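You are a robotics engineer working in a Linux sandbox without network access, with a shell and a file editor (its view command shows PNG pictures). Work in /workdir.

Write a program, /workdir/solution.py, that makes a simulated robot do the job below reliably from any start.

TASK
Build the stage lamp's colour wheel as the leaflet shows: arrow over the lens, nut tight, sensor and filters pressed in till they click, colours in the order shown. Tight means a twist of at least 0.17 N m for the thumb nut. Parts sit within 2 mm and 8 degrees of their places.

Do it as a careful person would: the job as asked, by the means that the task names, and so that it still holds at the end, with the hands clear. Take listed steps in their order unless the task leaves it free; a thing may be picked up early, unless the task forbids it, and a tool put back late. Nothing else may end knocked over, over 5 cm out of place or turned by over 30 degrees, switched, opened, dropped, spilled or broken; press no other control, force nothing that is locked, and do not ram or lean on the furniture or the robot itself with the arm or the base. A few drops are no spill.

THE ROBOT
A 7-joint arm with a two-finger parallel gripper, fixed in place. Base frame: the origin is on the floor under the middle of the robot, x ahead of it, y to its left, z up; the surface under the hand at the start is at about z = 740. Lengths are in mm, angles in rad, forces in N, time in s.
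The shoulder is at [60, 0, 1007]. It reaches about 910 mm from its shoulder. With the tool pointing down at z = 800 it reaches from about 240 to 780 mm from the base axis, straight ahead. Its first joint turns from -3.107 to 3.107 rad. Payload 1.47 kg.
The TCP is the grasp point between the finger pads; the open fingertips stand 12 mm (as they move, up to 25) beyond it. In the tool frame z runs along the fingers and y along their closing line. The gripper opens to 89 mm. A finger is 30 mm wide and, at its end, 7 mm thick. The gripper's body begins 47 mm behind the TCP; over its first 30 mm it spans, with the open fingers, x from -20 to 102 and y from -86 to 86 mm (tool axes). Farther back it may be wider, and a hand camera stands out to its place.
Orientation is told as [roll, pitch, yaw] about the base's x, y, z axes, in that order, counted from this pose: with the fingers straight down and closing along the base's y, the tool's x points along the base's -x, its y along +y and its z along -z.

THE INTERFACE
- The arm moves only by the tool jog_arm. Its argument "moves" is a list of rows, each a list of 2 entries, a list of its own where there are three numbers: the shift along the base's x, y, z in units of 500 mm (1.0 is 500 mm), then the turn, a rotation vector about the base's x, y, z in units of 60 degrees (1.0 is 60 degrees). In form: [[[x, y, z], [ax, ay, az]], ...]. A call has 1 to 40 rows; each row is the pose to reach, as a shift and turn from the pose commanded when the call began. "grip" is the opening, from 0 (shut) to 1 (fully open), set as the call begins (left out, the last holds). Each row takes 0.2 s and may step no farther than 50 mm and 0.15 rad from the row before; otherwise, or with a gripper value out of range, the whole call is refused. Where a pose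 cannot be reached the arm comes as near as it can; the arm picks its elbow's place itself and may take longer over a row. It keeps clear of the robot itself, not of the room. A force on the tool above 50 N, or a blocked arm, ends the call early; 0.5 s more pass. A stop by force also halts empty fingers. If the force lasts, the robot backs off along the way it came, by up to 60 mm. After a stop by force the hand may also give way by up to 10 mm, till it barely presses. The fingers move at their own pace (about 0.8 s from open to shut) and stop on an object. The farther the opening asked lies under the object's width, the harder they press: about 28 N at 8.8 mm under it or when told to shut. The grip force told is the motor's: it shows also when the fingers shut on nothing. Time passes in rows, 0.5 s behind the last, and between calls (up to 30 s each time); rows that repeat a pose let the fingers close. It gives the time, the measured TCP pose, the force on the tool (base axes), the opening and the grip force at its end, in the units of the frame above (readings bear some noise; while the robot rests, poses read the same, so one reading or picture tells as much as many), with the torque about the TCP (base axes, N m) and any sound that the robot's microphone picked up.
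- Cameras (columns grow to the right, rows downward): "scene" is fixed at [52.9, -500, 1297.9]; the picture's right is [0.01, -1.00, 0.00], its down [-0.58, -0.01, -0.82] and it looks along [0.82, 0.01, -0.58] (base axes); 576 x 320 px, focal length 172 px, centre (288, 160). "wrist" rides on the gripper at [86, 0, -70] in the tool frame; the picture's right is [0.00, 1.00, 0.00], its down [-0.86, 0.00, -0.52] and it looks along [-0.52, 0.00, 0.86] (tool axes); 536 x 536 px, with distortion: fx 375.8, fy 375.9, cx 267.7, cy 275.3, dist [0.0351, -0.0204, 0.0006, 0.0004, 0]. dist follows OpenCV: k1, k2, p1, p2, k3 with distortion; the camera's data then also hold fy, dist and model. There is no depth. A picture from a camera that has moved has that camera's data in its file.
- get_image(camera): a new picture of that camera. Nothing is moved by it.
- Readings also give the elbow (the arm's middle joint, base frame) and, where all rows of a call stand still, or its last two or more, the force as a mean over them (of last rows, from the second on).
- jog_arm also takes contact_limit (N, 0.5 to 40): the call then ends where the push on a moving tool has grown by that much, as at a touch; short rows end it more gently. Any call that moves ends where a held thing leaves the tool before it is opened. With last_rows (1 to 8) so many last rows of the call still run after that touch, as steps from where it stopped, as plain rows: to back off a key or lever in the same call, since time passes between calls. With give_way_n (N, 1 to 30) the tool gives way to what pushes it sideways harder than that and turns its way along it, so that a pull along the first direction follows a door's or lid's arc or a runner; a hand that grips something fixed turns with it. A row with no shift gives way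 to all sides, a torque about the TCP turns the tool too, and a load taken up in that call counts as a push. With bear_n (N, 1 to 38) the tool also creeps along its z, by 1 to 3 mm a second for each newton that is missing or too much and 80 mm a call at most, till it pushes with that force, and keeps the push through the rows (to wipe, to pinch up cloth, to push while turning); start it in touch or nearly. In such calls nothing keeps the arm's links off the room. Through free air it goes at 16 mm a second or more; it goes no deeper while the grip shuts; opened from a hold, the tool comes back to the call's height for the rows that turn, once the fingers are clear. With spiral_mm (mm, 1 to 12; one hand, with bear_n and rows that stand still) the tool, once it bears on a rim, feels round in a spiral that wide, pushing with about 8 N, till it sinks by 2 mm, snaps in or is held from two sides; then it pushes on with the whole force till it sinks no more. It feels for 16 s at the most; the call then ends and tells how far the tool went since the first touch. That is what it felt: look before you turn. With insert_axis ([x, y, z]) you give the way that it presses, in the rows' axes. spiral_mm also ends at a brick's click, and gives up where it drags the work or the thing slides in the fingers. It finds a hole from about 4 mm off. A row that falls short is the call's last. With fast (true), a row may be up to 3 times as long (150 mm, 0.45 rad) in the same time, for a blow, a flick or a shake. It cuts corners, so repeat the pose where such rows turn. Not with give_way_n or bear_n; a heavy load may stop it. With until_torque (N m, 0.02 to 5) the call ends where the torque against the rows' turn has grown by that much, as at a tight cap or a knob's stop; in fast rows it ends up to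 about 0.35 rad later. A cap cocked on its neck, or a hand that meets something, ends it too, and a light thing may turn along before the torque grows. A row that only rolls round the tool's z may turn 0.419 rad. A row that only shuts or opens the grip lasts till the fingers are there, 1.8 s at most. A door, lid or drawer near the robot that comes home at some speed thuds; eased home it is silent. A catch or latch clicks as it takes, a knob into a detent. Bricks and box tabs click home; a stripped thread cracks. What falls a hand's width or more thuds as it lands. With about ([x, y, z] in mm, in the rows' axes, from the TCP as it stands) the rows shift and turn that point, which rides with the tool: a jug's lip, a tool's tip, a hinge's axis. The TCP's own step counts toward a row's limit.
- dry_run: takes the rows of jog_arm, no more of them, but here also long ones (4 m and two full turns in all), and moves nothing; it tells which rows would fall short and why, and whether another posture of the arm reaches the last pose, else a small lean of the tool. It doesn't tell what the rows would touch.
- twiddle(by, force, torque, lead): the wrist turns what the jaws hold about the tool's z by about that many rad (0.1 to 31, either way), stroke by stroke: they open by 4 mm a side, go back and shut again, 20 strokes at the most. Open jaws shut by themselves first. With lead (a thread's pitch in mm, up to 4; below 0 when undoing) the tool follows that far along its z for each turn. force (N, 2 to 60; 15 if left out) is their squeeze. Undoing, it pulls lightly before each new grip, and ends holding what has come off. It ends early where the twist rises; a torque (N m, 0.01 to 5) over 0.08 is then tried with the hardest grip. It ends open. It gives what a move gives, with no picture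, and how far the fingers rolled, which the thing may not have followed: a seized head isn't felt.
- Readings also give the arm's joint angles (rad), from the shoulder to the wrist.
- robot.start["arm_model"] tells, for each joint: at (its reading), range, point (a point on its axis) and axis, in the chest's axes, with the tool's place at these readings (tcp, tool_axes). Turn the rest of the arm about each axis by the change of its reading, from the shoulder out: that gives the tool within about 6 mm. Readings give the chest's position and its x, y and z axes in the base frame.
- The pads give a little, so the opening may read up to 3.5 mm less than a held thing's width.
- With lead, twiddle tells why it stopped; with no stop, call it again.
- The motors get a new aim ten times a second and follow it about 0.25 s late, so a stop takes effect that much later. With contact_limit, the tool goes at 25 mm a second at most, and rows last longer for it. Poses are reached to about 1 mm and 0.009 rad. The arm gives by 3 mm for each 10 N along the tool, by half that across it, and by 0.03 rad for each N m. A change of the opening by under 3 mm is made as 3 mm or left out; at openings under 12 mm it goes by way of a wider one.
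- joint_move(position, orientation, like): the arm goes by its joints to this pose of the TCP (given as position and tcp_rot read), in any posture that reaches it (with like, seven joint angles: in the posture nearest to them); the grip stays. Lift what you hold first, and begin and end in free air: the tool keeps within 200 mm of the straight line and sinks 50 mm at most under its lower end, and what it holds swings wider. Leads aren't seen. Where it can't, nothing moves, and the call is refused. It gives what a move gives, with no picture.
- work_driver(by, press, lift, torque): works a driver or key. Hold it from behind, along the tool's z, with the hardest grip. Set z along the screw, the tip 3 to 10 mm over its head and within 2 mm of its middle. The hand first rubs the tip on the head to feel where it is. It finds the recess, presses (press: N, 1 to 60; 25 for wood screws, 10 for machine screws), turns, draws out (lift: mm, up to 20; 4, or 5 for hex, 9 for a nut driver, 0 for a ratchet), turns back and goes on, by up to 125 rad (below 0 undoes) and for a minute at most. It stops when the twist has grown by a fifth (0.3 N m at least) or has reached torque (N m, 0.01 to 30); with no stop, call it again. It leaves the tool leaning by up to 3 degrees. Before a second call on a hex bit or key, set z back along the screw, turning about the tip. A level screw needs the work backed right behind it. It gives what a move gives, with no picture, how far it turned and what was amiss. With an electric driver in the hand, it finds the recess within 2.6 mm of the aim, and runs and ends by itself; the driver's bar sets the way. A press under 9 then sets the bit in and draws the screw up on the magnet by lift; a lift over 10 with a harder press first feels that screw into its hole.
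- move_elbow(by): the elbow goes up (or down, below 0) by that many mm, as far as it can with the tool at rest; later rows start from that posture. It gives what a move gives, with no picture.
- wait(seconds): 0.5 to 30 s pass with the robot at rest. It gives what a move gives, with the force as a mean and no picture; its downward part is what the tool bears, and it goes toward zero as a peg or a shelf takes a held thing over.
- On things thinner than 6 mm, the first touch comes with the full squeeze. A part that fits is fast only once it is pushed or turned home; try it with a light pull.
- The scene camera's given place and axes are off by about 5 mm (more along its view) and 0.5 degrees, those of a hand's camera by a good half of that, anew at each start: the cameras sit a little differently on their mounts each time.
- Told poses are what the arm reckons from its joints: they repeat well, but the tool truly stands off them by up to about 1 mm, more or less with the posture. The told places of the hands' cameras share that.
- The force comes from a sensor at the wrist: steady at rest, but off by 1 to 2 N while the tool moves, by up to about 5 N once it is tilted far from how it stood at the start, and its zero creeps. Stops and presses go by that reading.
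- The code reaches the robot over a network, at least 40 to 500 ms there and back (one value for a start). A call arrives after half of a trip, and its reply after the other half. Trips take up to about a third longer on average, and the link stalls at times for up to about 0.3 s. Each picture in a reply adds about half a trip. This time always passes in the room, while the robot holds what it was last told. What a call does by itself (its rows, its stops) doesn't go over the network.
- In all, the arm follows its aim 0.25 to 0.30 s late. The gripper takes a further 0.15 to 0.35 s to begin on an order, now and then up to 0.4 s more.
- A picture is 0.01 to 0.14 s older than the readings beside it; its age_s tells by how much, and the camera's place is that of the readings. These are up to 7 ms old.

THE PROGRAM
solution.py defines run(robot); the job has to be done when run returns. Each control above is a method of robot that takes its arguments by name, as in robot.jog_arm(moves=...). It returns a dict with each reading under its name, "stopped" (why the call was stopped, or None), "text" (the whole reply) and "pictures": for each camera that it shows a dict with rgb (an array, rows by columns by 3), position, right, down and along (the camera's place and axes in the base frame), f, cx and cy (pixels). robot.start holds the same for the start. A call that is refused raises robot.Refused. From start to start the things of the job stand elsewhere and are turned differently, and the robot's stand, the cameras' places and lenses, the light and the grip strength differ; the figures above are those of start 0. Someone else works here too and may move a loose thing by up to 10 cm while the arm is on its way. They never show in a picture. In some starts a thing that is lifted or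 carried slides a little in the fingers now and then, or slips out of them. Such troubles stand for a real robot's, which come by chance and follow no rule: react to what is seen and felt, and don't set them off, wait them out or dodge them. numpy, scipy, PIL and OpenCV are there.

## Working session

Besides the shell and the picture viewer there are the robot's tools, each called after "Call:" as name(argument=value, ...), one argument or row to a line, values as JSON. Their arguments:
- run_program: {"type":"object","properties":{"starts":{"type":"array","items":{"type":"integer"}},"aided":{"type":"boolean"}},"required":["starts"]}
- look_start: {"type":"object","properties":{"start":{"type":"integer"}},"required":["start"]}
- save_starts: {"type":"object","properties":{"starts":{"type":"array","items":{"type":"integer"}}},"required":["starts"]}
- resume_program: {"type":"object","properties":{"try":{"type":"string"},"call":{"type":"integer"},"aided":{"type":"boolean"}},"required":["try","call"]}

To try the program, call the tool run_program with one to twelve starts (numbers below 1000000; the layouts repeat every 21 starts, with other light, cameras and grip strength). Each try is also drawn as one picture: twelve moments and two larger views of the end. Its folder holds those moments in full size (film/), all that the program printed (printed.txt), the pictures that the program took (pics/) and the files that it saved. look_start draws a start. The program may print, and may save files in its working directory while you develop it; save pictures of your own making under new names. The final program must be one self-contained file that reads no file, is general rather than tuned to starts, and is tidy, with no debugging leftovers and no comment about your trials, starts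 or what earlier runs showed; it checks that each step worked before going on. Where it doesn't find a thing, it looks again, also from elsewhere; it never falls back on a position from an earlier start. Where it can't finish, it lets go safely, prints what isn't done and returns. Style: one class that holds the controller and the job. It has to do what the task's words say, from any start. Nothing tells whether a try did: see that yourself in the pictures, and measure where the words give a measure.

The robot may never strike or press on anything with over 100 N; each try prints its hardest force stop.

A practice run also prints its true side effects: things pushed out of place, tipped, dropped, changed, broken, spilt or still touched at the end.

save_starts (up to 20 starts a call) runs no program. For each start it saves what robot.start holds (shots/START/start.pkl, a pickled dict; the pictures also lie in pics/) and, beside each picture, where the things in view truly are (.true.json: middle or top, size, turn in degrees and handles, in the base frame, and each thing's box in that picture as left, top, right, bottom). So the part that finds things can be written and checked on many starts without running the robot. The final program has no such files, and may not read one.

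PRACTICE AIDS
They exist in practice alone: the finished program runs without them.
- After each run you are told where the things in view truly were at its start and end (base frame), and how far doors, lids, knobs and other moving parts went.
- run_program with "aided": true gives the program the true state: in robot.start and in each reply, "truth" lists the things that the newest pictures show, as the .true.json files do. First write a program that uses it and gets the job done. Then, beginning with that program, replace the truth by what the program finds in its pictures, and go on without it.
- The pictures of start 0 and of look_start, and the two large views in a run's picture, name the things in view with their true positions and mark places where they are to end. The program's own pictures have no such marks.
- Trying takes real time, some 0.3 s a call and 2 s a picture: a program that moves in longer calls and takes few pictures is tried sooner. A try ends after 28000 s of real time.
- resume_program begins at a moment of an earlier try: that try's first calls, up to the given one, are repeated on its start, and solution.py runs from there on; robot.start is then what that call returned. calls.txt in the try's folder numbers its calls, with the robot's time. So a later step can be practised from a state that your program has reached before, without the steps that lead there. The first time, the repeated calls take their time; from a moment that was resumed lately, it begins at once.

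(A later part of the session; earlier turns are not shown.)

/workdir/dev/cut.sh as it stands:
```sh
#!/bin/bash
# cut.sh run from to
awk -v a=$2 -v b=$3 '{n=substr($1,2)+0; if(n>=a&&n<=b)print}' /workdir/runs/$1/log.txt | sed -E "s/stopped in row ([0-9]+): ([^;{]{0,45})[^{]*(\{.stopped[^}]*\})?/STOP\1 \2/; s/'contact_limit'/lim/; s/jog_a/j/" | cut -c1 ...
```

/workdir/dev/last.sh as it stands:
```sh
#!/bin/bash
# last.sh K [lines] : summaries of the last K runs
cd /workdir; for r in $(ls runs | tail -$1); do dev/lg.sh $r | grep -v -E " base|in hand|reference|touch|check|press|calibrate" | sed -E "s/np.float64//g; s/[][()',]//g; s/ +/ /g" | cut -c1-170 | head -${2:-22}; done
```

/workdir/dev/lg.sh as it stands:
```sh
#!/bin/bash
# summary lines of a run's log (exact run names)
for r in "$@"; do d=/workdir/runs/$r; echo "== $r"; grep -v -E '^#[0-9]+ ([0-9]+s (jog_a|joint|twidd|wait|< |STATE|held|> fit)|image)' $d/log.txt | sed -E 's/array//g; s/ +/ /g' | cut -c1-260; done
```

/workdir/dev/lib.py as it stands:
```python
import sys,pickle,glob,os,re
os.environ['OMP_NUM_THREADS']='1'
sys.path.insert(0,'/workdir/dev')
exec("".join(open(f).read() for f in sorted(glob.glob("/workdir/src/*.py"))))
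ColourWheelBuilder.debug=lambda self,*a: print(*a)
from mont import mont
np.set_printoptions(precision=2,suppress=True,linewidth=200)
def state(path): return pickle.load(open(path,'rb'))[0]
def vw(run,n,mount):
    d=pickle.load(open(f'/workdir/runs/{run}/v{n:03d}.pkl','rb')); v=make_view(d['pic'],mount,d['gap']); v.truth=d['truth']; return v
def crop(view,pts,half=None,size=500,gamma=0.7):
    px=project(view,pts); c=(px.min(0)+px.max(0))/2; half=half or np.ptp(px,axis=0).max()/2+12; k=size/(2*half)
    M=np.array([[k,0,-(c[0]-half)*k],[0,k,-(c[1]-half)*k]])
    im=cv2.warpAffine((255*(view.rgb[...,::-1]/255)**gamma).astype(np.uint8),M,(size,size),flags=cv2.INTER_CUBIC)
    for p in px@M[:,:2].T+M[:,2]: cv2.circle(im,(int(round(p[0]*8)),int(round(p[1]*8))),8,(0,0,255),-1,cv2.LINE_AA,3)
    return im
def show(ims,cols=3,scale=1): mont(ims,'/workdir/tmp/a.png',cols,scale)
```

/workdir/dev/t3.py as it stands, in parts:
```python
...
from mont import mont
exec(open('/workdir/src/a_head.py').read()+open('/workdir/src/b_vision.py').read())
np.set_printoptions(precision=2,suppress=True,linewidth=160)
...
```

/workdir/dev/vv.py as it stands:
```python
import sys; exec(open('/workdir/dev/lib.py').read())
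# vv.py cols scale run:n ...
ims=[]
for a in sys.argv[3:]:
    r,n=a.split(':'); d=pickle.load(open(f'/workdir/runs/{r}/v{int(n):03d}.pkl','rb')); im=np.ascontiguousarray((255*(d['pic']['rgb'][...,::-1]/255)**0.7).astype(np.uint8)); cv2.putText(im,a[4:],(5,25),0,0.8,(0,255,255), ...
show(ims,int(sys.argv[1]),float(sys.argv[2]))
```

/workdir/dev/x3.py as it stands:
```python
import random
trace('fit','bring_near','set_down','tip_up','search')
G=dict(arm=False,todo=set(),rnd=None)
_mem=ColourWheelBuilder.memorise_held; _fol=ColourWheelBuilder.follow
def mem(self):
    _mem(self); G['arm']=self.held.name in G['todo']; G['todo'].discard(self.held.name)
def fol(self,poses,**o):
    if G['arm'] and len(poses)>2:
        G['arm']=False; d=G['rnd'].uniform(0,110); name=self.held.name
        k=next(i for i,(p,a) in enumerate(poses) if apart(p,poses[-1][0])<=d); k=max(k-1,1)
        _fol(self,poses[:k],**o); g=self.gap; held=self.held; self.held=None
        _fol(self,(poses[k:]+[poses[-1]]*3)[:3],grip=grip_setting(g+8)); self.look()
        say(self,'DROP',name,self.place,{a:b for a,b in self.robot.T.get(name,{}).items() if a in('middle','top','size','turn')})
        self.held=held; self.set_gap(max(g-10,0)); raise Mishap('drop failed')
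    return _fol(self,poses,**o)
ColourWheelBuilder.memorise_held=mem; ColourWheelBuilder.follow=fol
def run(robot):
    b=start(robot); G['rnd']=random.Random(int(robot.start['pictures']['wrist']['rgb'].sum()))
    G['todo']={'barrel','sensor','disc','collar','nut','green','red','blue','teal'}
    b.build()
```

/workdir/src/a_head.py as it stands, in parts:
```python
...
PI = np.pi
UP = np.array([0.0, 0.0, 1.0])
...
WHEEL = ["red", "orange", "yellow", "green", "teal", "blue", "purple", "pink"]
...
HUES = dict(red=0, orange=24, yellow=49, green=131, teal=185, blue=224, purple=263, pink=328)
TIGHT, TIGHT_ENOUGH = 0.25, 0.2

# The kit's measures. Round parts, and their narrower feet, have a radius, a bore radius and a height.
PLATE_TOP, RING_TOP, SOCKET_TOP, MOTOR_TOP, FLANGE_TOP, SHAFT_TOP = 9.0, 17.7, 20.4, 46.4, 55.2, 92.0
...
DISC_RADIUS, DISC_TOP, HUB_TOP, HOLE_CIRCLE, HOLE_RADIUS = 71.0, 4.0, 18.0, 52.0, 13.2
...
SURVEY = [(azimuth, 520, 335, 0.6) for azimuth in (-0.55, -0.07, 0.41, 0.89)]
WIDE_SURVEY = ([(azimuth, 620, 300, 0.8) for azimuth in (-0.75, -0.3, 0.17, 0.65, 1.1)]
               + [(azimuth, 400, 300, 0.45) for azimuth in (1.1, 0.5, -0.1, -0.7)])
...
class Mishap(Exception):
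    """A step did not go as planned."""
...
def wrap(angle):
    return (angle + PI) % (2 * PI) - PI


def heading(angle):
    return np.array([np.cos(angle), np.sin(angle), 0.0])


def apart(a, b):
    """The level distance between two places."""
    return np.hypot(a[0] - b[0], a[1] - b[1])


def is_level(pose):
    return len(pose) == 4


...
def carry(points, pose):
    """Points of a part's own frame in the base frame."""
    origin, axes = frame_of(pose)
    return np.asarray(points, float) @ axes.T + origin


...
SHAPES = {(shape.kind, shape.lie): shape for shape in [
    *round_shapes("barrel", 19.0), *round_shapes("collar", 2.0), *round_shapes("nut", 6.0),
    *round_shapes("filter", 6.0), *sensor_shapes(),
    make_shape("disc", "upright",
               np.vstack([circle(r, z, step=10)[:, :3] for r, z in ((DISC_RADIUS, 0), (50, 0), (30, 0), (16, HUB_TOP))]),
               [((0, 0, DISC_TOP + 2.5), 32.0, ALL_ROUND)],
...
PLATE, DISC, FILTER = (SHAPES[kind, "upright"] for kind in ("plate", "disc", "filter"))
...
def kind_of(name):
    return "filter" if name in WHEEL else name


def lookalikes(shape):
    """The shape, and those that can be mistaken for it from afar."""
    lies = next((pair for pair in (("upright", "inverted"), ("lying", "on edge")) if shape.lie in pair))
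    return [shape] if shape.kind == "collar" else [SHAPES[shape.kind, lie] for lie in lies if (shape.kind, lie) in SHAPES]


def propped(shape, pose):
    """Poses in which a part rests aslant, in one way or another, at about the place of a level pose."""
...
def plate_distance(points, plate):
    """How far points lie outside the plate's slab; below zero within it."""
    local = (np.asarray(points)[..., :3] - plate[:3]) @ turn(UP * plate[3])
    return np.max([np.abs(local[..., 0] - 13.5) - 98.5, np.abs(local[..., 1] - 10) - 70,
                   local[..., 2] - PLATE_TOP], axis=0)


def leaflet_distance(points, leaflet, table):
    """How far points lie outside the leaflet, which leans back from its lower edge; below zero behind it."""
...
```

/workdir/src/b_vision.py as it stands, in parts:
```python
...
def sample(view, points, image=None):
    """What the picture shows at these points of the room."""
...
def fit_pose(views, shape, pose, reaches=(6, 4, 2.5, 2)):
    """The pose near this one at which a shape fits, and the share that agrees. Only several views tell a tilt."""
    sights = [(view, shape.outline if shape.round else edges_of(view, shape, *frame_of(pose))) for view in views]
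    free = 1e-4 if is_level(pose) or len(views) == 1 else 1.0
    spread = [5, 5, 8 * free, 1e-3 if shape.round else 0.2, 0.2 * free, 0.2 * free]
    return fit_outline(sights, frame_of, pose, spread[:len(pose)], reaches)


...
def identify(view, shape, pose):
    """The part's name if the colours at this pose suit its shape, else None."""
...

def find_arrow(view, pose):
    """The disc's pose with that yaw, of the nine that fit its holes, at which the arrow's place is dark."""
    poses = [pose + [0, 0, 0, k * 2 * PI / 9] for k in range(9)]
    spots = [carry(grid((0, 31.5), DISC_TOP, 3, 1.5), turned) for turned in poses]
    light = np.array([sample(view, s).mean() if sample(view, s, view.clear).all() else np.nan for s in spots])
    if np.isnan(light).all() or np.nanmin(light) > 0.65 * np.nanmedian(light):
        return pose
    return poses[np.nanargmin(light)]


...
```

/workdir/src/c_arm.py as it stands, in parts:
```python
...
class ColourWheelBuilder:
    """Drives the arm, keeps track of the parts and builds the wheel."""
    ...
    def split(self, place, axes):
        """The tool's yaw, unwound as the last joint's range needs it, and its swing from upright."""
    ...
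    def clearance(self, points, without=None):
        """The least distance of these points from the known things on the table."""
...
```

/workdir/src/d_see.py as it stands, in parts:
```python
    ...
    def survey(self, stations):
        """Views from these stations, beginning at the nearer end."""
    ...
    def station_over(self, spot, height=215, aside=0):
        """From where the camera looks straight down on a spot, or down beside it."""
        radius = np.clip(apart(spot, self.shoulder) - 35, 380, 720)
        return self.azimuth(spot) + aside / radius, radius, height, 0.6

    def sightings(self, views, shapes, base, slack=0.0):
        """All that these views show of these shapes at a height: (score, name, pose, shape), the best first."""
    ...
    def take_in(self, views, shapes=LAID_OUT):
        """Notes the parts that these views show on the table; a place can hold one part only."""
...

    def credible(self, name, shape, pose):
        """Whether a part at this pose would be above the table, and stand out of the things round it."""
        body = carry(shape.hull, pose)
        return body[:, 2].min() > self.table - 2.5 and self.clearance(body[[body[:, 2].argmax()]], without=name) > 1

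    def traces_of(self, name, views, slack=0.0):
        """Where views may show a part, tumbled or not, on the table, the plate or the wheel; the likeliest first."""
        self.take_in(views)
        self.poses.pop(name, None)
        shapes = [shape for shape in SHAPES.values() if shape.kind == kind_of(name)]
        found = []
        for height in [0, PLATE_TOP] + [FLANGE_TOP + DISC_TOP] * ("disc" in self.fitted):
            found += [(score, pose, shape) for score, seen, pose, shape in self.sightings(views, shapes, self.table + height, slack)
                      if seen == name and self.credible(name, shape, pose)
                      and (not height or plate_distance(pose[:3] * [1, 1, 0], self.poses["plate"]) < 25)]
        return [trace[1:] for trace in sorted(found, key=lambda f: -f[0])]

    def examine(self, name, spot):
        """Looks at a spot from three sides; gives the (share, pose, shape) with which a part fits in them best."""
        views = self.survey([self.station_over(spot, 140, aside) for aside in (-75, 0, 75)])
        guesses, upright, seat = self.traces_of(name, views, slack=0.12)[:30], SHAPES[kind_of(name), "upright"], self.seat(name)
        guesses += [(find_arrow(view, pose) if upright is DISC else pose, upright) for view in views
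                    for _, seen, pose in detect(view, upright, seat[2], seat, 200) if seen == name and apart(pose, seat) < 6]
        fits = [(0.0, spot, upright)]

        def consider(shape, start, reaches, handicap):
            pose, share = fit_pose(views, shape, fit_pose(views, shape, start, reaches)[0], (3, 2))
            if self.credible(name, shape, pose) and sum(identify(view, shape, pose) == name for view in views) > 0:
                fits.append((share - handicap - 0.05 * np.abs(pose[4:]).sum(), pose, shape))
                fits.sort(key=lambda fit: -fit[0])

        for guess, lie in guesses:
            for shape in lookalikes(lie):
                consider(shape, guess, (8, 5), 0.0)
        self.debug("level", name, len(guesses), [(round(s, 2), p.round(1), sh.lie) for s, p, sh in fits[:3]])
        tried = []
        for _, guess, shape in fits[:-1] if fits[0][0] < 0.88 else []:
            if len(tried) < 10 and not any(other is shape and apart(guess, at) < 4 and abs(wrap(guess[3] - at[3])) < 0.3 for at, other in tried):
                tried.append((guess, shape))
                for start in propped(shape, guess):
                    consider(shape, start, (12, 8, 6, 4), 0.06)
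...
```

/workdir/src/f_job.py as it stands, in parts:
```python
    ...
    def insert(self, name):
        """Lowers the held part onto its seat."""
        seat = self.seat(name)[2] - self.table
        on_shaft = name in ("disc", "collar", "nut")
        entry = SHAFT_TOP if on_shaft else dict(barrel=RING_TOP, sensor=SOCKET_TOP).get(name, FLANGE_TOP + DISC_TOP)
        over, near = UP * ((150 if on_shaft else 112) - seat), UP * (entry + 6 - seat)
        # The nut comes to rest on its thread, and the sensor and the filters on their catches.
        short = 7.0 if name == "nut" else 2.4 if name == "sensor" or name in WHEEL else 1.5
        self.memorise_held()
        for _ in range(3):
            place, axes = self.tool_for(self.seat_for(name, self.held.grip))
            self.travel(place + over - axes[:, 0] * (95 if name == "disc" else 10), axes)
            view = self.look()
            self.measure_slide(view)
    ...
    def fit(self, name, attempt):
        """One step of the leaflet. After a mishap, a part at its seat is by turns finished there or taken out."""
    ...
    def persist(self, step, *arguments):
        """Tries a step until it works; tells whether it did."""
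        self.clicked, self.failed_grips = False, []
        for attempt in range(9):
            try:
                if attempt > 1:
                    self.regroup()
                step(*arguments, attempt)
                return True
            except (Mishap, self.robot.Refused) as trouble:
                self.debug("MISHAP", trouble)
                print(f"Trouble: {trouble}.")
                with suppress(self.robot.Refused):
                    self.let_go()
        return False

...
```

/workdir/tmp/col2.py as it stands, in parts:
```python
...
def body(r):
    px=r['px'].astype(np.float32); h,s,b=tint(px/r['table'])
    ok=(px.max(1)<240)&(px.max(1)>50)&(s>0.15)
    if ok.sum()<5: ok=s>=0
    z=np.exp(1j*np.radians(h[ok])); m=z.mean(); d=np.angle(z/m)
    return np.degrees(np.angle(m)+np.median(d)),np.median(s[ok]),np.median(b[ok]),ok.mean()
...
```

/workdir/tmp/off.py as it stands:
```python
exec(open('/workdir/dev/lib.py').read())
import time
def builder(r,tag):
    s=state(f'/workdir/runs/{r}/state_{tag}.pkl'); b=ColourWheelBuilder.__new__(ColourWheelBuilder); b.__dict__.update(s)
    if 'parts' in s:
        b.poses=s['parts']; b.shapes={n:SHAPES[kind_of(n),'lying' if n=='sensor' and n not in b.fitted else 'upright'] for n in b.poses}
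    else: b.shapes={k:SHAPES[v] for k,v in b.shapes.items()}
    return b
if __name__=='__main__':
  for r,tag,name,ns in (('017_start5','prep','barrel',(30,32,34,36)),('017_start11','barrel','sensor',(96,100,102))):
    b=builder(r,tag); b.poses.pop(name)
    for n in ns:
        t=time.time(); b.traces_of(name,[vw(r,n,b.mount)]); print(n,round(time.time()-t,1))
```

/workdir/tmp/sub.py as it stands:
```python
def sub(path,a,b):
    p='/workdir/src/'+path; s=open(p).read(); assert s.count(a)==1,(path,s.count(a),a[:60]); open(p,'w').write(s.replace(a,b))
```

Call:
resume_program(
  try="023_start21",
  call=111,
  aided=true,
)

```text
start 21: the program ran to its end; ended at 451 s after 125 calls; force stops 0; side effects: none; picture: runs/025_start21/film.png
truly, at the start (base frame, mm): motor plate middle [600.0, 182.0, 786.0], turned -179.0 degrees; lens barrel middle [772.0, 163.0, 755.0], turned 72.0 degrees; wheel disc middle [740.0, 519.0, 749.0], turned -4.0 degrees; clamp collar middle [650.0, 48.0, 744.0], turned 165.0 degrees; wheel sensor middle [473.0, 42.0, 747.0], turned 113.0 degrees; red filter middle [732.0, 13.0, 747.0], turned 169.0 degrees; orange filter middle [612.0, 321.0, 747.0], turned -62.0 degrees; yellow filter middle [629.0, -212.0, 747.0], turned -154.0 degrees; green filter middle [481.0, 323.0, 747.0], turned -147.0 degrees; teal filter middle [750.0, 270.0, 747.0], turned -68.0 degrees; blue filter middle [530.0, 21.0, 747.0], turned 33.0 degrees; purple filter middle [561.0, -56.0, 747.0], turned -173.0 degrees; pink filter middle [568.0, 424.0, 747.0], turned 7.0 degrees
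truly, at the end (base frame, mm): motor plate middle [600.0, 182.0, 786.0], turned -179.0 degrees; lens barrel middle [614.0, 140.0, 764.0], turned 144.0 degrees; wheel disc middle [740.0, 519.0, 749.0], turned -4.0 degrees; clamp collar middle [650.0, 48.0, 744.0], turned 165.0 degrees; wheel sensor middle [521.0, 191.0, 776.0], turned 1.0 degrees; red filter middle [732.0, 13.0, 747.0], turned 169.0 degrees; orange filter middle [612.0, 321.0, 747.0], turned -62.0 degrees; yellow filter middle [629.0, -212.0, 747.0], turned -154.0 degrees; green filter middle [481.0, 323.0, 747.0], turned -147.0 degrees; blue filter middle [530.0, 21.0, 747.0], turned 33.0 degrees; purple filter middle [561.0, -56.0, 747.0], turned -173.0 degrees; pink filter middle [568.0, 424.0, 747.0], turned 7.0 degrees; leaflet middle [914.0, 115.0, 873.0], turned -91.0 degrees
Trouble: the sensor slipped out of the fingers.
Trouble: the sensor slipped out of the fingers.
0.4 /workdir/runs/023_start21/log.txt sensor True
```

```bash
cd /workdir; dev/last.sh 1
```

```text
== 025_start21
#113 205s > search sensor
#119 212s level sensor 30 0.76 518.6 101.1 749.4 1.2 lying 0.74 518.7 102. 749.4 1.2 lying 0.74 518.6 101.8 749.4 1.2 lying
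#119 212s examined sensor 0.91 518.76 104.85 746.85 1.27 0.27 0.01 lying 0.91 518.76 104.84 746.84 1.27 0.27 0.01 lying 0.91 518.75 104.84 746.85 1.27 0.27 0.01 lying
#119 212s > tip_up sensor
#119 212s > bring_near sensor
#122 228s locate sensor 0.97 519.45 104.94 746.85 1.27 0.27 0.01 lying
#127 236s > set_down
#129 240s MISHAP the sensor slipped out of the fingers
#131 242s > search sensor
#138 250s level sensor 18 0.99 469.6 124.3 740.4 1.3 lying 0.99 469.6 124.3 740.4 1.3 lying 0.99 469.6 124.3 740.4 1.3 lying
#138 250s examined sensor 0.99 469.63 124.28 740.4 1.25 lying 0.99 469.63 124.28 740.4 1.25 lying 0.99 469.63 124.28 740.4 1.26 lying
#138 250s > tip_up sensor
#141 262s locate sensor 1.07 470.25 124.42 740.4 1.26 lying 0.64 466.85 123.15 740.4 1.26 on edge
#146 270s > set_down
#150 281s set down 1.07 0.57 0. 
#152 284s > tip_up sensor
#155 287s locate sensor 0.94 408.52 318.46 740.4 3.88 lying 0.61 404.42 318.32 740.4 3.88 on edge
#159 294s > set_down
#161 297s MISHAP the sensor slipped out of the fingers
#166 307s > search sensor
#173 315s level sensor 25 0.99 396.8 292.9 740.4 4. on edge 0.99 396.8 292.9 740.4 4. on edge 0.99 396.8 292.9 740.4 4. on edge
```

```bash
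cd /workdir && dev/cut.sh 025_start21 122 130 170 | grep -v -E "image|locate"; dev/cut.sh 025_start21 155 162 170| grep -v -E "image|locate"; python3 dev/vv.py 2 0.7 025_start21:122 025_start21:155
```

```text
#123 230s j2  p[522.9, 103.8, 792.8] r[-0.087, 0.255, -1.883] F[-0.2, 0.4, 0.9] gap 34.4/0.0 q[-0.   0.3  0.2  2.2  0.4  0.6 -1.5]   
#124 231s j1  p[522.7, 102.7, 792.8] r[-0.087, 0.255, -1.883] F[-0.2, 0.4, 0.9] gap 34.4/0.1 q[-0.   0.3  0.2  2.2  0.4  0.6 -1.5]   
#125 233s j5 {lim: 5} p[522.2, 107.7, 775.2] r[-0.087, 0.255, -1.883] F[-0.4, 0.4, 0.8] gap 34.4/0.0 q[-0.   0.3  0.2  2.2  0.4  0.6 -1.5]   
#126 235s j1 {'grip': 0.09} p[522.1, 107.5, 775.4] r[-0.087, 0.255, -1.883] F[-0.3, 0.2, 1.0] gap 18.0/22.9 q[-0.   0.3  0.2  2.2  0.4  0.6 -1.5]   
#127 236s j4 {lim: 4} p[522.6, 107.6, 787.6] r[-0.085, 0.255, -1.883] F[-0.6, 0.4, 0.3] gap 18.0/22.8 q[-0.   0.3  0.2  2.2  0.4  0.6 -1.4]   
#127 236s > set_down
#128 238s j1  p[521.9, 107.7, 807.5] r[-0.087, 0.255, -1.883] F[-0.2, 0.4, 0.5] gap 18.0/22.9 q[-0.   0.3  0.2  2.2  0.4  0.6 -1.4]   
#129 240s j10  p[474.8, 119.4, 807.5] r[-0.057, 0.026, -2.616] F[0.0, 0.0, -0.1] gap 8.8/0.0 q[ 0.2  0.1  0.1  2.4  0.1  0.6 -0.3] STOP8 the held thing left the tool 
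#129 240s MISHAP the sensor slipped out of the fingers
#130 241s j1 {'grip': 0.19} p[474.9, 119.5, 807.6] r[-0.059, 0.027, -2.613] F[0.0, -0.1, 0.4] gap 16.8/0.1 q[ 0.2  0.1  0.1  2.4  0.1  0.6 -0.4]   
#156 289s j2  p[391.2, 303.6, 786.9] r[-0.005, 0.963, -2.403] F[0.3, 0.5, 1.4] gap 34.0/0.1 q[-0.6  0.6  1.2  2.6 -3.   0.7  2.4]   
#157 290s j1  p[391.3, 302.0, 787.1] r[-0.005, 0.962, -2.403] F[0.3, 0.4, 1.1] gap 34.0/0.1 q[-0.6  0.6  1.2  2.6 -3.   0.7  2.4]   
#158 292s j5 {lim: 5} p[391.4, 301.7, 768.0] r[-0.005, 0.962, -2.405] F[0.5, 0.4, 1.4] gap 34.0/0.0 q[-0.6  0.6  1.1  2.6 -3.   0.7  2.4]   
#159 294s j1 {'grip': 0.09} p[391.5, 301.8, 768.1] r[-0.005, 0.962, -2.405] F[0.4, 0.3, 1.3] gap 18.4/24.9 q[-0.6  0.6  1.1  2.6 -3.   0.7  2.4]   
#159 294s > set_down
#160 295s j1  p[391.3, 301.5, 791.4] r[-0.005, 0.96, -2.403] F[0.6, 0.3, 1.3] gap 18.0/25.7 q[-0.7  0.6  1.2  2.6 -3.   0.7  2.4]   
#161 297s j12  p[399.2, 308.5, 815.5] r[-0.003, 0.042, -2.401] F[-0.3, -0.2, 0.3] gap 8.0/0.1 q[-0.5  0.6  1.3  2.3 -0.8  0.8  0.6] STOP7 the held thing left the tool 
#161 297s MISHAP the sensor slipped out of the fingers
#162 299s j1 {'grip': 0.18} p[399.3, 308.5, 815.4] r[-0.003, 0.042, -2.401] F[0.0, 0.0, 0.1] gap 16.0/0.0 q[-0.5  0.6  1.3  2.3 -0.8  0.8  0.6]   
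```

View /workdir/tmp/a.png

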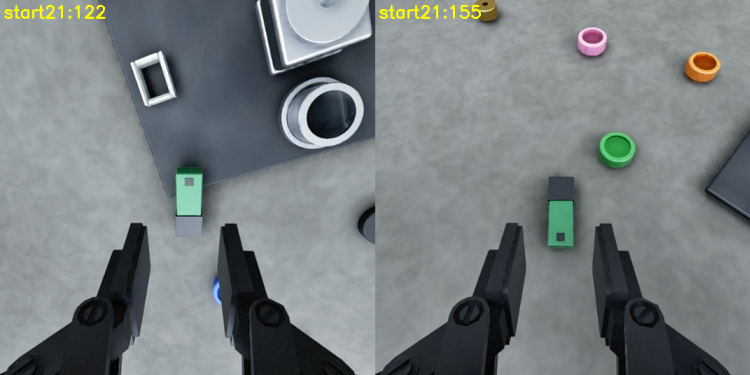

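Call:
resume_program(
  try="023_start23",
  call=237,
  aided=true,
)

```text
start 23: the program ran to its end; ended at 1015 s after 320 calls; force stops 0; side effects: none; picture: runs/026_start23/film.png
truly, at the start (base frame, mm): motor plate middle [583.0, 84.0, 786.0], turned -96.0 degrees; lens barrel middle [407.0, 80.0, 755.0], turned 65.0 degrees; wheel disc middle [680.0, 340.0, 749.0], turned -90.0 degrees; clamp collar middle [564.0, -275.0, 744.0], turned -106.0 degrees; wheel sensor middle [679.0, -94.0, 747.0], turned 92.0 degrees; thumb nut middle [521.0, 460.0, 747.0], turned 98.0 degrees; red filter middle [690.0, -219.0, 747.0], turned 84.0 degrees; orange filter middle [520.0, 379.0, 747.0], turned -58.0 degrees; yellow filter middle [526.0, -148.0, 747.0], turned -27.0 degrees; green filter middle [507.0, 322.0, 747.0], turned -10.0 degrees; teal filter middle [467.0, 495.0, 747.0], turned -96.0 degrees; blue filter middle [700.0, -17.0, 747.0], turned 162.0 degrees; purple filter middle [722.0, 186.0, 747.0], turned -158.0 degrees; pink filter middle [510.0, 238.0, 747.0], turned -6.0 degrees
truly, at the end (base frame, mm): motor plate middle [583.0, 84.0, 786.0], turned -96.0 degrees; lens barrel middle [627.0, 94.0, 764.0], turned -134.0 degrees; wheel disc middle [575.0, 98.0, 804.0], turned -96.0 degrees; wheel sensor middle [565.0, 7.0, 776.0], turned 84.0 degrees; thumb nut middle [521.0, 460.0, 747.0], turned 98.0 degrees; orange filter middle [520.0, 379.0, 747.0], turned -58.0 degrees; yellow filter middle [526.0, -148.0, 747.0], turned -27.0 degrees; green filter middle [507.0, 322.0, 747.0], turned -10.0 degrees; teal filter middle [467.0, 495.0, 747.0], turned -96.0 degrees; blue filter middle [698.0, -18.0,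 747.0], turned 161.0 degrees; purple filter middle [722.0, 186.0, 747.0], turned -158.0 degrees; pink filter middle [496.0, 274.0, 747.0], turned 8.0 degrees; leaflet middle [863.0, 72.0, 873.0], turned -90.0 degrees
Trouble: the disc is nowhere in sight.
Trouble: the disc is nowhere in sight.
Trouble: the disc is nowhere in sight.
Trouble: the disc is nowhere in sight.
Trouble: the disc is nowhere in sight.
Trouble: the disc slipped out of the fingers.
0.2 /workdir/runs/023_start23/log.txt disc True
```

Call:
resume_program(
  try="023_start30",
  call=210,
  aided=true,
)

```text
start 30: the program ran to its end; ended at 525 s after 82 calls; force stops 0; side effects: none; picture: runs/027_start30/film.png
truly, at the start (base frame, mm): motor plate middle [413.0, 7.0, 786.0], turned 87.0 degrees; lens barrel middle [744.0, -260.0, 755.0], turned -148.0 degrees; wheel disc middle [693.0, 418.0, 749.0], turned 81.0 degrees; clamp collar middle [601.0, -18.0, 744.0], turned -5.0 degrees; wheel sensor middle [570.0, -177.0, 747.0], turned 95.0 degrees; thumb nut middle [597.0, 42.0, 747.0], turned 89.0 degrees; red filter middle [564.0, -71.0, 747.0], turned 16.0 degrees; orange filter middle [607.0, 173.0, 747.0], turned -26.0 degrees; yellow filter middle [644.0, 79.0, 747.0], turned -167.0 degrees; green filter middle [490.0, 321.0, 747.0], turned 105.0 degrees; teal filter middle [712.0, 186.0, 747.0], turned 29.0 degrees; blue filter middle [532.0, 73.0, 747.0], turned -68.0 degrees; purple filter middle [707.0, 101.0, 747.0], turned 68.0 degrees; pink filter middle [565.0, 384.0, 747.0], turned -74.0 degrees
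truly, at the end (base frame, mm): motor plate middle [412.0, 7.0, 786.0], turned 88.0 degrees; lens barrel middle [370.0, -5.0, 764.0], turned 12.0 degrees; wheel disc middle [693.0, 418.0, 749.0], turned 81.0 degrees; clamp collar middle [601.0, -18.0, 744.0], turned -5.0 degrees; wheel sensor middle [426.0, 85.0, 776.0], turned -93.0 degrees; thumb nut middle [597.0, 42.0, 747.0], turned 89.0 degrees; red filter middle [564.0, -71.0, 747.0], turned 16.0 degrees; orange filter middle [607.0, 173.0, 747.0], turned -26.0 degrees; yellow filter middle [644.0, 79.0, 747.0], turned -167.0 degrees; green filter middle [490.0, 321.0, 747.0], turned 105.0 degrees; teal filter middle [712.0, 186.0, 747.0], turned 29.0 degrees; blue filter middle [532.0, 73.0, 747.0], turned -68.0 degrees; purple filter middle [707.0, 101.0, 747.0], turned 68.0 degrees; pink filter middle [565.0, 384.0, 747.0], turned -74.0 degrees; leaflet middle [871.0, 42.0, 873.0], turned -91.0 degrees
0.3 /workdir/runs/023_start30/log.txt sensor True
```

Call:
resume_program(
  try="023_start33",
  call=127,
  aided=true,
)

```text
start 33: the program ran to its end; ended at 359 s after 77 calls; force stops 0; side effects: none; picture: runs/028_start33/film.png
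truly, at the start (base frame, mm): motor plate middle [496.0, 146.0, 786.0], turned -165.0 degrees; lens barrel middle [705.0, 243.0, 755.0], turned 10.0 degrees; wheel disc middle [729.0, 442.0, 749.0], turned -82.0 degrees; clamp collar middle [717.0, -98.0, 744.0], turned 160.0 degrees; wheel sensor middle [527.0, -9.0, 747.0], turned -165.0 degrees; red filter middle [606.0, -155.0, 747.0], turned 44.0 degrees; yellow filter middle [448.0, -157.0, 747.0], turned -113.0 degrees; green filter middle [658.0, 53.0, 747.0], turned 143.0 degrees; blue filter middle [655.0, -25.0, 747.0], turned -178.0 degrees; purple filter middle [459.0, -37.0, 747.0], turned -78.0 degrees
truly, at the end (base frame, mm): motor plate middle [406.0, 139.0, 786.0], turned -165.0 degrees; lens barrel middle [430.0, 103.0, 764.0], turned -28.0 degrees; wheel disc middle [729.0, 442.0, 749.0], turned -82.0 degrees; wheel sensor middle [328.0, 128.0, 776.0], turned 15.0 degrees; red filter middle [606.0, -155.0, 747.0], turned 44.0 degrees; yellow filter middle [448.0, -157.0, 747.0], turned -113.0 degrees; purple filter middle [459.0, -37.0, 747.0], turned -78.0 degrees
0.2 /workdir/runs/023_start33/log.txt sensor True
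```

```bash
cd /workdir; dev/last.sh 3 12
```

```text
== 026_start23
#239 408s > search disc
#246 413s level disc 4 0.22 531.8 163.8 749. 4.7 upright 0.2 531.5 164.7 740. 4.7 upright 0.19 537.3 174.4 749. 4.9 upright
#246 413s examined disc 0.22 531.76 163.82 748.99 4.68 upright 0.2 531.5 164.73 739.99 4.68 upright 0.19 537.25 174.45 748.99 4.85 upright
#262 443s level disc 4 0.25 532.6 166.5 740. 4.7 upright 0.22 534. 168.5 749. 4.8 upright 0.22 532.6 166.9 749. 3.3 upright
#262 443s examined disc 0.25 532.62 166.48 739.99 4.73 upright 0.22 533.99 168.53 748.99 4.76 upright 0.22 531.84 167.01 765.1 3.32 0.02 -0.19 upright
#281 474s MISHAP the disc is nowhere in sight
#283 494s > search disc
#290 502s level disc 4 0.24 533. 165.8 740. 4. upright 0.22 531.9 167.7 749. 4.7 upright 0.21 531.8 165.6 740. 4.7 upright
#290 502s examined disc 0.25 532.09 167.01 760.6 4. -0.33 -0.02 upright 0.24 533.04 165.82 739.99 4.02 upright 0.22 531.88 167.75 748.99 4.72 upright
#317 548s MISHAP the disc is nowhere in sight
#322 574s > search disc
== 027_start30
#212 392s > search sensor
#219 399s level sensor 30 0.94 498.6 -5.3 740.1 1.6 lying 0.94 498.6 -5.3 740.1 1.6 lying 0.94 498.6 -5.3 740.1 1.6 lying
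#219 399s examined sensor 0.94 498.64 -5.31 740.06 1.6 lying 0.94 498.64 -5.31 740.06 1.6 lying 0.94 498.64 -5.3 740.06 1.6 lying
#219 399s > tip_up sensor
#219 399s > bring_near sensor
#222 414s locate sensor 1.02 499.42 -5.39 740.06 1.58 lying 0.54 517.64 -4.24 740.06 1.61 on edge
#227 420s > set_down
#231 427s set down 0.04 -0.53 0.3 
#233 429s > tip_up sensor
#235 432s locate sensor 1.07 510.29 -140.17 740.06 1.26 lying 0.69 507.02 -141.45 740.06 1.26 on edge
#238 437s > set_down
== 028_start33
#129 229s > search sensor
#136 236s level sensor 30 0.95 387.1 93.7 748.9 2.6 lying 0.95 387.1 93.7 748.9 2.6 lying 0.94 387.1 93.7 748.9 2.6 lying
#136 236s examined sensor 0.95 387.08 93.66 748.9 2.56 lying 0.95 387.09 93.65 748.9 2.56 lying 0.94 387.08 93.66 748.9 2.56 lying
#136 236s > tip_up sensor
#136 236s > bring_near sensor
#140 254s locate sensor 0.99 388.08 93.41 748.9 2.57 lying
#144 261s > set_down
#150 274s set down -0.23 0.29 -0.2 
#152 276s > tip_up sensor
#154 279s locate sensor 1.05 390.32 279.95 739.9 5.41 lying 0.47 391.33 282.53 739.9 8.47 on edge
#157 284s > set_down
```

```bash
cd /workdir; ls runs/026_start23/v2[3-6]*.pkl | xargs -n1 basename | tr '\n' ' '; dev/lg.sh 026_start23 | grep -E "examined|locate|MISHAP|set down" | sed -E "s/np.float64//g; s/[][()',]//g; s/ +/ /g" | cut -c1-110 | tail -12; python3 dev/vv.py 3 0.75 026_start23:242 026_start23:244 026_start23:246
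```

```text
v242.pkl v244.pkl v246.pkl v249.pkl v251.pkl v253.pkl v255.pkl v258.pkl v260.pkl v262.pkl v265.pkl v267.pkl v269.pkl #356 627s MISHAP the disc is nowhere in sight
#368 657s examined disc 0.29 531.87 168.58 766.58 4.74 -0.23 -0.21 upright 0.28 530.75 166.96 769.53 6.09 -0.2
#395 702s MISHAP the disc is nowhere in sight
#407 729s examined disc 0.34 531.03 171.21 766.33 4.73 -0.21 -0.19 upright 0.27 531.44 171.57 765.24 4.77 0.07
#434 773s MISHAP the disc is nowhere in sight
#446 803s examined disc 0.7 531.6 168.77 768.62 4.72 -0.37 -0.17 upright 0.69 531.6 168.77 768.63 4.72 -0.37 -
#476 882s locate disc 0.95 532.52 169.96 768.62 4.72 -0.37 -0.17 upright
#487 896s set down 0.52 -0.54 0.87
#491 900s locate disc 0.97 390.28 239.33 739.99 4.99 upright
#497 907s MISHAP the disc slipped out of the fingers
#509 920s examined disc 0.81 438.07 153.9 739.99 4.77 upright 0.81 438.07 153.9 739.99 4.77 upright 0.81 438.0
#539 990s locate disc 0.91 439.03 154.2 739.99 4.77 upright
```

View /workdir/tmp/a.png

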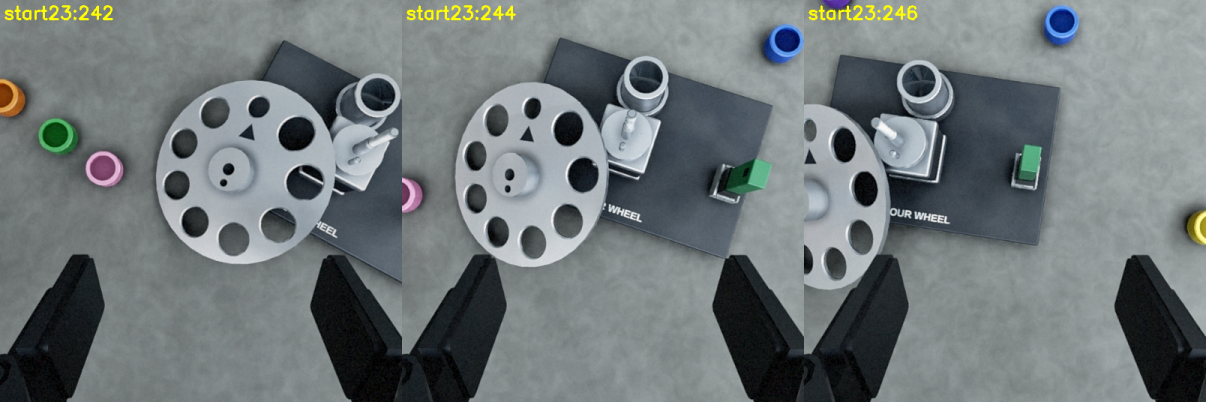

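```bash
cd /workdir && cat > tmp/t1.py <<'EOF'
exec(open('/workdir/tmp/off.py').read().split("if __name__")[0])
b=builder('023_start23','sensor'); b.poses.pop('disc')
for ns in ((242,244,246),(258,260,262)):
    views=[vw('026_start23',n,b.mount) for n in ns]
    tr=b.traces_of('disc',views,0.12); print([p.round(1) for p,_ in tr])
    for tilt in (0.2,0.3,0.4):
      for reaches in ((12,8,6,4),(16,12,12,8,8,6,4),(10,10,10,10,6,6,4)):
        t=time.time(); res=[]
        for g,_ in tr:
            for k in range(8):
                a=np.r_[g,tilt*heading(g[3]+k*PI/4)[:2]]; body=carry(DISC.hull,a); a[:3]+=g[:3]-[*body[:,:2].mean(0),body[:,2].min()]
                p,s=fit_pose(views,DISC,fit_pose(views,DISC,a,reaches)[0],(3,2)); res.append((s,p))
        res.sort(key=lambda r:-r[0]); print(tilt,reaches,[round(r[0],2) for r in res[:5]],res[0][1],round(time.time()-t,1))
EOF
python3 tmp/t1.py | sed 's/np.float64//g'
```

```text
[array([531.5, 164.2, 749. ,   4.7]), array([537.6, 176.5, 740. ,   4.8]), array([537.1, 174.4, 749. ,   4.8]), array([532. , 164.5, 740. ,   4.7])]
0.2 (12, 8, 6, 4) [(0.74), (0.74), (0.69), (0.41), (0.31)] [532.19 168.88 768.17   4.73  -0.36  -0.16] 2.4
0.2 (16, 12, 12, 8, 8, 6, 4) [(0.75), (0.75), (0.75), (0.75), (0.75)] [532.19 168.89 768.18   4.73  -0.36  -0.16] 4.1
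0.2 (10, 10, 10, 10, 6, 6, 4) [(0.75), (0.75), (0.75), (0.75), (0.75)] [532.19 168.89 768.18   4.73  -0.36  -0.16] 3.2
0.3 (12, 8, 6, 4) [(0.74), (0.74), (0.74), (0.74), (0.67)] [532.15 168.87 768.19   4.73  -0.36  -0.16] 1.9
0.3 (16, 12, 12, 8, 8, 6, 4) [(0.75), (0.75), (0.75), (0.75), (0.75)] [532.2  168.89 768.18   4.73  -0.36  -0.16] 3.1
0.3 (10, 10, 10, 10, 6, 6, 4) [(0.75), (0.75), (0.75), (0.75), (0.75)] [532.2  168.9  768.17   4.73  -0.36  -0.16] 2.8
0.4 (12, 8, 6, 4) [(0.75), (0.75), (0.75), (0.74), (0.33)] [532.18 168.88 768.18   4.73  -0.36  -0.16] 1.8
0.4 (16, 12, 12, 8, 8, 6, 4) [(0.76), (0.75), (0.75), (0.75), (0.75)] [532.15 168.88 768.22   4.73  -0.36  -0.16] 4.3
0.4 (10, 10, 10, 10, 6, 6, 4) [(0.75), (0.75), (0.75), (0.75), (0.75)] [532.17 168.88 768.18   4.73  -0.36  -0.16] 4.2
[array([534.8, 169.8, 749. ,   4.7]), array([531.2, 168. , 740. ,   5.4]), array([532.6, 166.8, 740. ,   4.7]), array([532.2, 166.5, 749. ,   3.4])]
0.2 (12, 8, 6, 4) [(0.74), (0.74), (0.73), (0.73), (0.73)] [531.62 169.95 767.73   4.72  -0.36  -0.16] 3.0
0.2 (16, 12, 12, 8, 8, 6, 4) [(0.74), (0.74), (0.73), (0.73), (0.73)] [531.62 169.95 767.74   4.72  -0.36  -0.16] 5.0
0.2 (10, 10, 10, 10, 6, 6, 4) [(0.74), (0.74), (0.74), (0.73), (0.73)] [531.62 169.95 767.73   4.72  -0.36  -0.16] 3.6
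0.3 (12, 8, 6, 4) [(0.74), (0.74), (0.73), (0.73), (0.73)] [531.62 169.95 767.74   4.72  -0.36  -0.16] 1.9
0.3 (16, 12, 12, 8, 8, 6, 4) [(0.74), (0.74), (0.74), (0.74), (0.74)] [531.62 169.95 767.74   4.72  -0.36  -0.16] 3.3
0.3 (10, 10, 10, 10, 6, 6, 4) [(0.74), (0.73), (0.73), (0.73), (0.73)] [531.62 169.95 767.73   4.72  -0.36  -0.16] 3.3
0.4 (12, 8, 6, 4) [(0.73), (0.73), (0.73), (0.73), (0.58)] [531.62 169.95 767.73   4.72  -0.36  -0.16] 1.8
0.4 (16, 12, 12, 8, 8, 6, 4) [(0.74), (0.74), (0.73), (0.73), (0.73)] [531.62 169.95 767.74   4.72  -0.36  -0.16] 3.1
0.4 (10, 10, 10, 10, 6, 6, 4) [(0.74), (0.73), (0.73), (0.73), (0.73)] [531.62 169.95 767.73   4.72  -0.36  -0.16] 3.0
```

```bash
cd /workdir && cat > tmp/t2.py <<'EOF'
exec(open('/workdir/tmp/off.py').read().split("if __name__")[0])
b=builder('023_start23','sensor'); b.poses.pop('disc')
p=np.array([532.19,168.88,768.17,4.73,-0.36,-0.16]); body=carry(DISC.hull,p)
print(b.credible('disc',DISC,p), body[:,2].min()-b.table, b.clearance(body[[body[:,2].argmax()]]))
EOF
python3 tmp/t2.py; grep -n "def clearance" -A16 src/c_arm.py
```

```text
False 0.934211182012632 0.21899715379572626
71:    def clearance(self, points, without=None):
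72-        """The least distance of these points from the known things on the table."""
73-        gaps = [leaflet_distance(points, self.leaflet, self.table).min() - 5]
74-        if "plate" in self.poses:
75-            gaps.append(plate_distance(points, self.poses["plate"]).min())
76-        for name, pose in self.poses.items():
77-            if name != without and not (self.held and name == self.held.name):
78-                for x, y, radius, top in self.shapes[name].posts:
79-                    offsets = points - carry([x, y, top], pose)
80-                    gaps.append(np.maximum(np.hypot(offsets[:, 0], offsets[:, 1]) - radius, offsets[:, 2]).min())
81-        return min(gaps)
82-
83-    def hand_clearance(self, place, axes, gap, without=None):
84-        return self.clearance(hand_points(gap) @ axes.T + place, without)
85-
86-    # ------------------------------------------------------------ moving
87-
```

```bash
cd /workdir && cat >> tmp/sub.py <<'EOF'
def between(path,a,b,new):
    p='/workdir/src/'+path; s=open(p).read(); i=s.index(a); j=s.index(b,i) if b else len(s); open(p,'w').write(s[:i]+new+s[j:])
EOF
python3 - <<'EOF'
exec(open('/workdir/tmp/sub.py').read())
between('c_arm.py','    def clearance(','    def hand_clearance','''    def distances(self, points, without=None):
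        """How far each of these points is from the known things on the table."""
        gaps = [leaflet_distance(points, self.leaflet, self.table) - 5]
        if "plate" in self.poses:
            gaps.append(plate_distance(points, self.poses["plate"]))
        for name, pose in self.poses.items():
            if name != without and not (self.held and name == self.held.name):
                for x, y, radius, top in self.shapes[name].posts:
                    offsets = points - carry([x, y, top], pose)
                    gaps.append(np.maximum(np.hypot(offsets[:, 0], offsets[:, 1]) - radius, offsets[:, 2]))
        return np.min(gaps, axis=0)

    def clearance(self, points, without=None):
        return self.distances(points, without).min()

''')
sub('b_vision.py','''def find_arrow(''','''def distinct(findings, count):
    """The best of some (score, pose, shape) findings, without repeats."""
    kept = []
    for score, pose, shape in sorted(findings, key=lambda finding: -finding[0]):
        if not any(shape is other and np.linalg.norm(pose[:3] - at[:3]) < 4
                   and (shape.round or abs(wrap(pose[3] - at[3])) < 0.3) for _, at, other in kept):
            kept.append((score, pose, shape))
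    return kept[:count]


def find_arrow(''')
between('d_see.py','    def credible(',None,'''    def credible(self, name, shape, pose):
        """Whether a part at this pose would be above the table, and stand out of the things round it."""
        body = carry(shape.hull, pose)
        return body[:, 2].min() > self.table - 2.5 and self.distances(body, without=name).max() > 2

    def traces_of(self, name, views, slack=0.0):
        """Where views may show a part, tumbled or not, on the table, the plate, the wheel or its seat."""
        self.take_in(views)
        self.poses.pop(name, None)
        shapes, found = [shape for shape in SHAPES.values() if shape.kind == kind_of(name)], []
        seat = round(self.seat(name)[2] - self.table, 1)
        for height in {0, PLATE_TOP, seat, (FLANGE_TOP + DISC_TOP) * ("disc" in self.fitted)}:
            for score, seen, pose, shape in self.sightings(views, shapes, self.table + height, slack):
                borne = not height or plate_distance(pose[:3] * [1, 1, 0], self.poses["plate"]) < 25
                if seen == name and borne and self.credible(name, shape, pose):
                    found.append((score, pose, shape))
        return distinct(found, 30)

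    def try_poses(self, name, views, guesses, reaches):
        """Fits (pose, shape) guesses to several views at once, and gives the best that the colours bear out."""
        fits = []
        for guess, shape in guesses:
            pose, share = fit_pose(views, shape, fit_pose(views, shape, guess, reaches)[0], (3, 2))
            if self.credible(name, shape, pose) and any(identify(view, shape, pose) == name for view in views):
                fits.append((share - (0 if is_level(pose) else 0.06 + 0.05 * np.hypot(*pose[4:])), pose, shape))
        return distinct(fits, 10)

    def examine(self, name, spot):
        """Looks at a spot from three sides; gives the (share, pose, shape) with which a part fits there best."""
        views = self.survey([self.station_over(spot, 140, aside) for aside in (-75, 0, 75)])
        guesses = [(pose, other) for _, pose, shape in self.traces_of(name, views, 0.12) for other in lookalikes(shape)]
        fits = self.try_poses(name, views, guesses, (8, 5))
        self.debug("level", name, len(guesses), [(round(s, 2), p.round(1), sh.lie) for s, p, sh in fits[:3]])
        if fits and fits[0][0] < 0.88:
            guesses = [(aslant, shape) for _, pose, shape in fits for aslant in propped(shape, pose)]
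            fits += self.try_poses(name, views, guesses, (12, 10, 10, 8, 6, 4))
        self.debug("examined", name, [(round(s, 2), p.round(2), sh.lie) for s, p, sh in distinct(fits, 3)])
        return distinct(fits + [(0.0, spot[:4], SHAPES[kind_of(name), "upright"])], 1)[0]

    def search(self, name, thoroughness):
        """Looks for a part: round the place where it was last, then over more and more of the table."""
        spots = [self.poses.pop(name, self.poses["plate"])]
        best = self.examine(name, spots[0])
        for count, stations in enumerate([SURVEY, WIDE_SURVEY]):
            if best[0] > (0.62 if count >= thoroughness else 0.88):
                break
            for _, spot, _ in self.traces_of(name, self.survey(stations)):
                if len(spots) < 3 + 2 * count and best[0] < 0.88 and all(apart(spot, other) > 50 for other in spots):
                    spots.append(spot)
                    best = max(best, self.examine(name, spot), key=lambda fit: fit[0])
        share, self.poses[name], self.shapes[name] = best
        if share < 0.45:
            raise Mishap(f"the {name} is nowhere in sight")
''')
sub('f_job.py','''        over, near = UP * ((150 if on_shaft else 112) - seat)''','''        over, near = UP * ((150 if name == "disc" else 112) - seat)''')
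EOF
cat > tmp/ex.py <<'EOF'
exec(open('/workdir/tmp/off.py').read().split("if __name__")[0])
def ex(run,src,tag,name,ns):
    b=builder(src,tag); views=[vw(run,n,b.mount) for n in ns]; b.survey=lambda s: views; b.held=None
    t=time.time(); r=b.examine(name,b.poses['plate']); print('  ->',run,name,round(r[0],2),r[1],r[2].lie,round(time.time()-t,1),'s'); return b,views,r
if __name__=='__main__':
    ColourWheelBuilder.debug=lambda *a:None
    ex('026_start23','023_start23','sensor','disc',(242,244,246))
    ex('026_start23','023_start23','sensor','disc',(258,260,262))
    ex('025_start21','023_start21','barrel','sensor',(115,117,119))
EOF
ls runs/025_start21/v11*; python3 tmp/ex.py
```

```text
runs/025_start21/v115.pkl
runs/025_start21/v117.pkl
runs/025_start21/v119.pkl
  -> 026_start23 disc 0.67 [532.19 168.89 768.18   4.73  -0.36  -0.16] upright 5.7 s
  -> 026_start23 disc 0.66 [531.61 169.95 767.73   4.72  -0.36  -0.16] upright 6.2 s
  -> 025_start21 sensor 0.91 [518.74 104.85 746.85   1.27   0.27   0.01] lying 9.8 s
```

```bash
cd /workdir && nproc && python3 - <<'EOF'
exec(open('/workdir/tmp/sub.py').read())
sub('f_job.py','for attempt in range(9):','for attempt in range(ATTEMPTS):')
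sub('a_head.py','TIGHT, TIGHT_ENOUGH = 0.25, 0.2\n','TIGHT, TIGHT_ENOUGH = 0.25, 0.2\nATTEMPTS = 9\n')
s=open('/workdir/dev/x3.py').read()
s=s.replace("""    G['todo']={'barrel','sensor','disc','collar','nut','green','red','blue','teal'}
""","""    G['todo']=set(G['rnd'].sample(['barrel','sensor','disc'],1)+G['rnd'].sample(['collar','nut'],1)+G['rnd'].sample(WHEEL,3))
""").replace("import random","import random\nATTEMPTS=5")
s=s.replace("if a in('middle','top','size','turn')","if 'size' not in a and 'box' not in a and 'name' not in a")
open('/workdir/dev/x3.py','w').write(s)
EOF
./mk.sh dev/x3.py
```

```text
2
```

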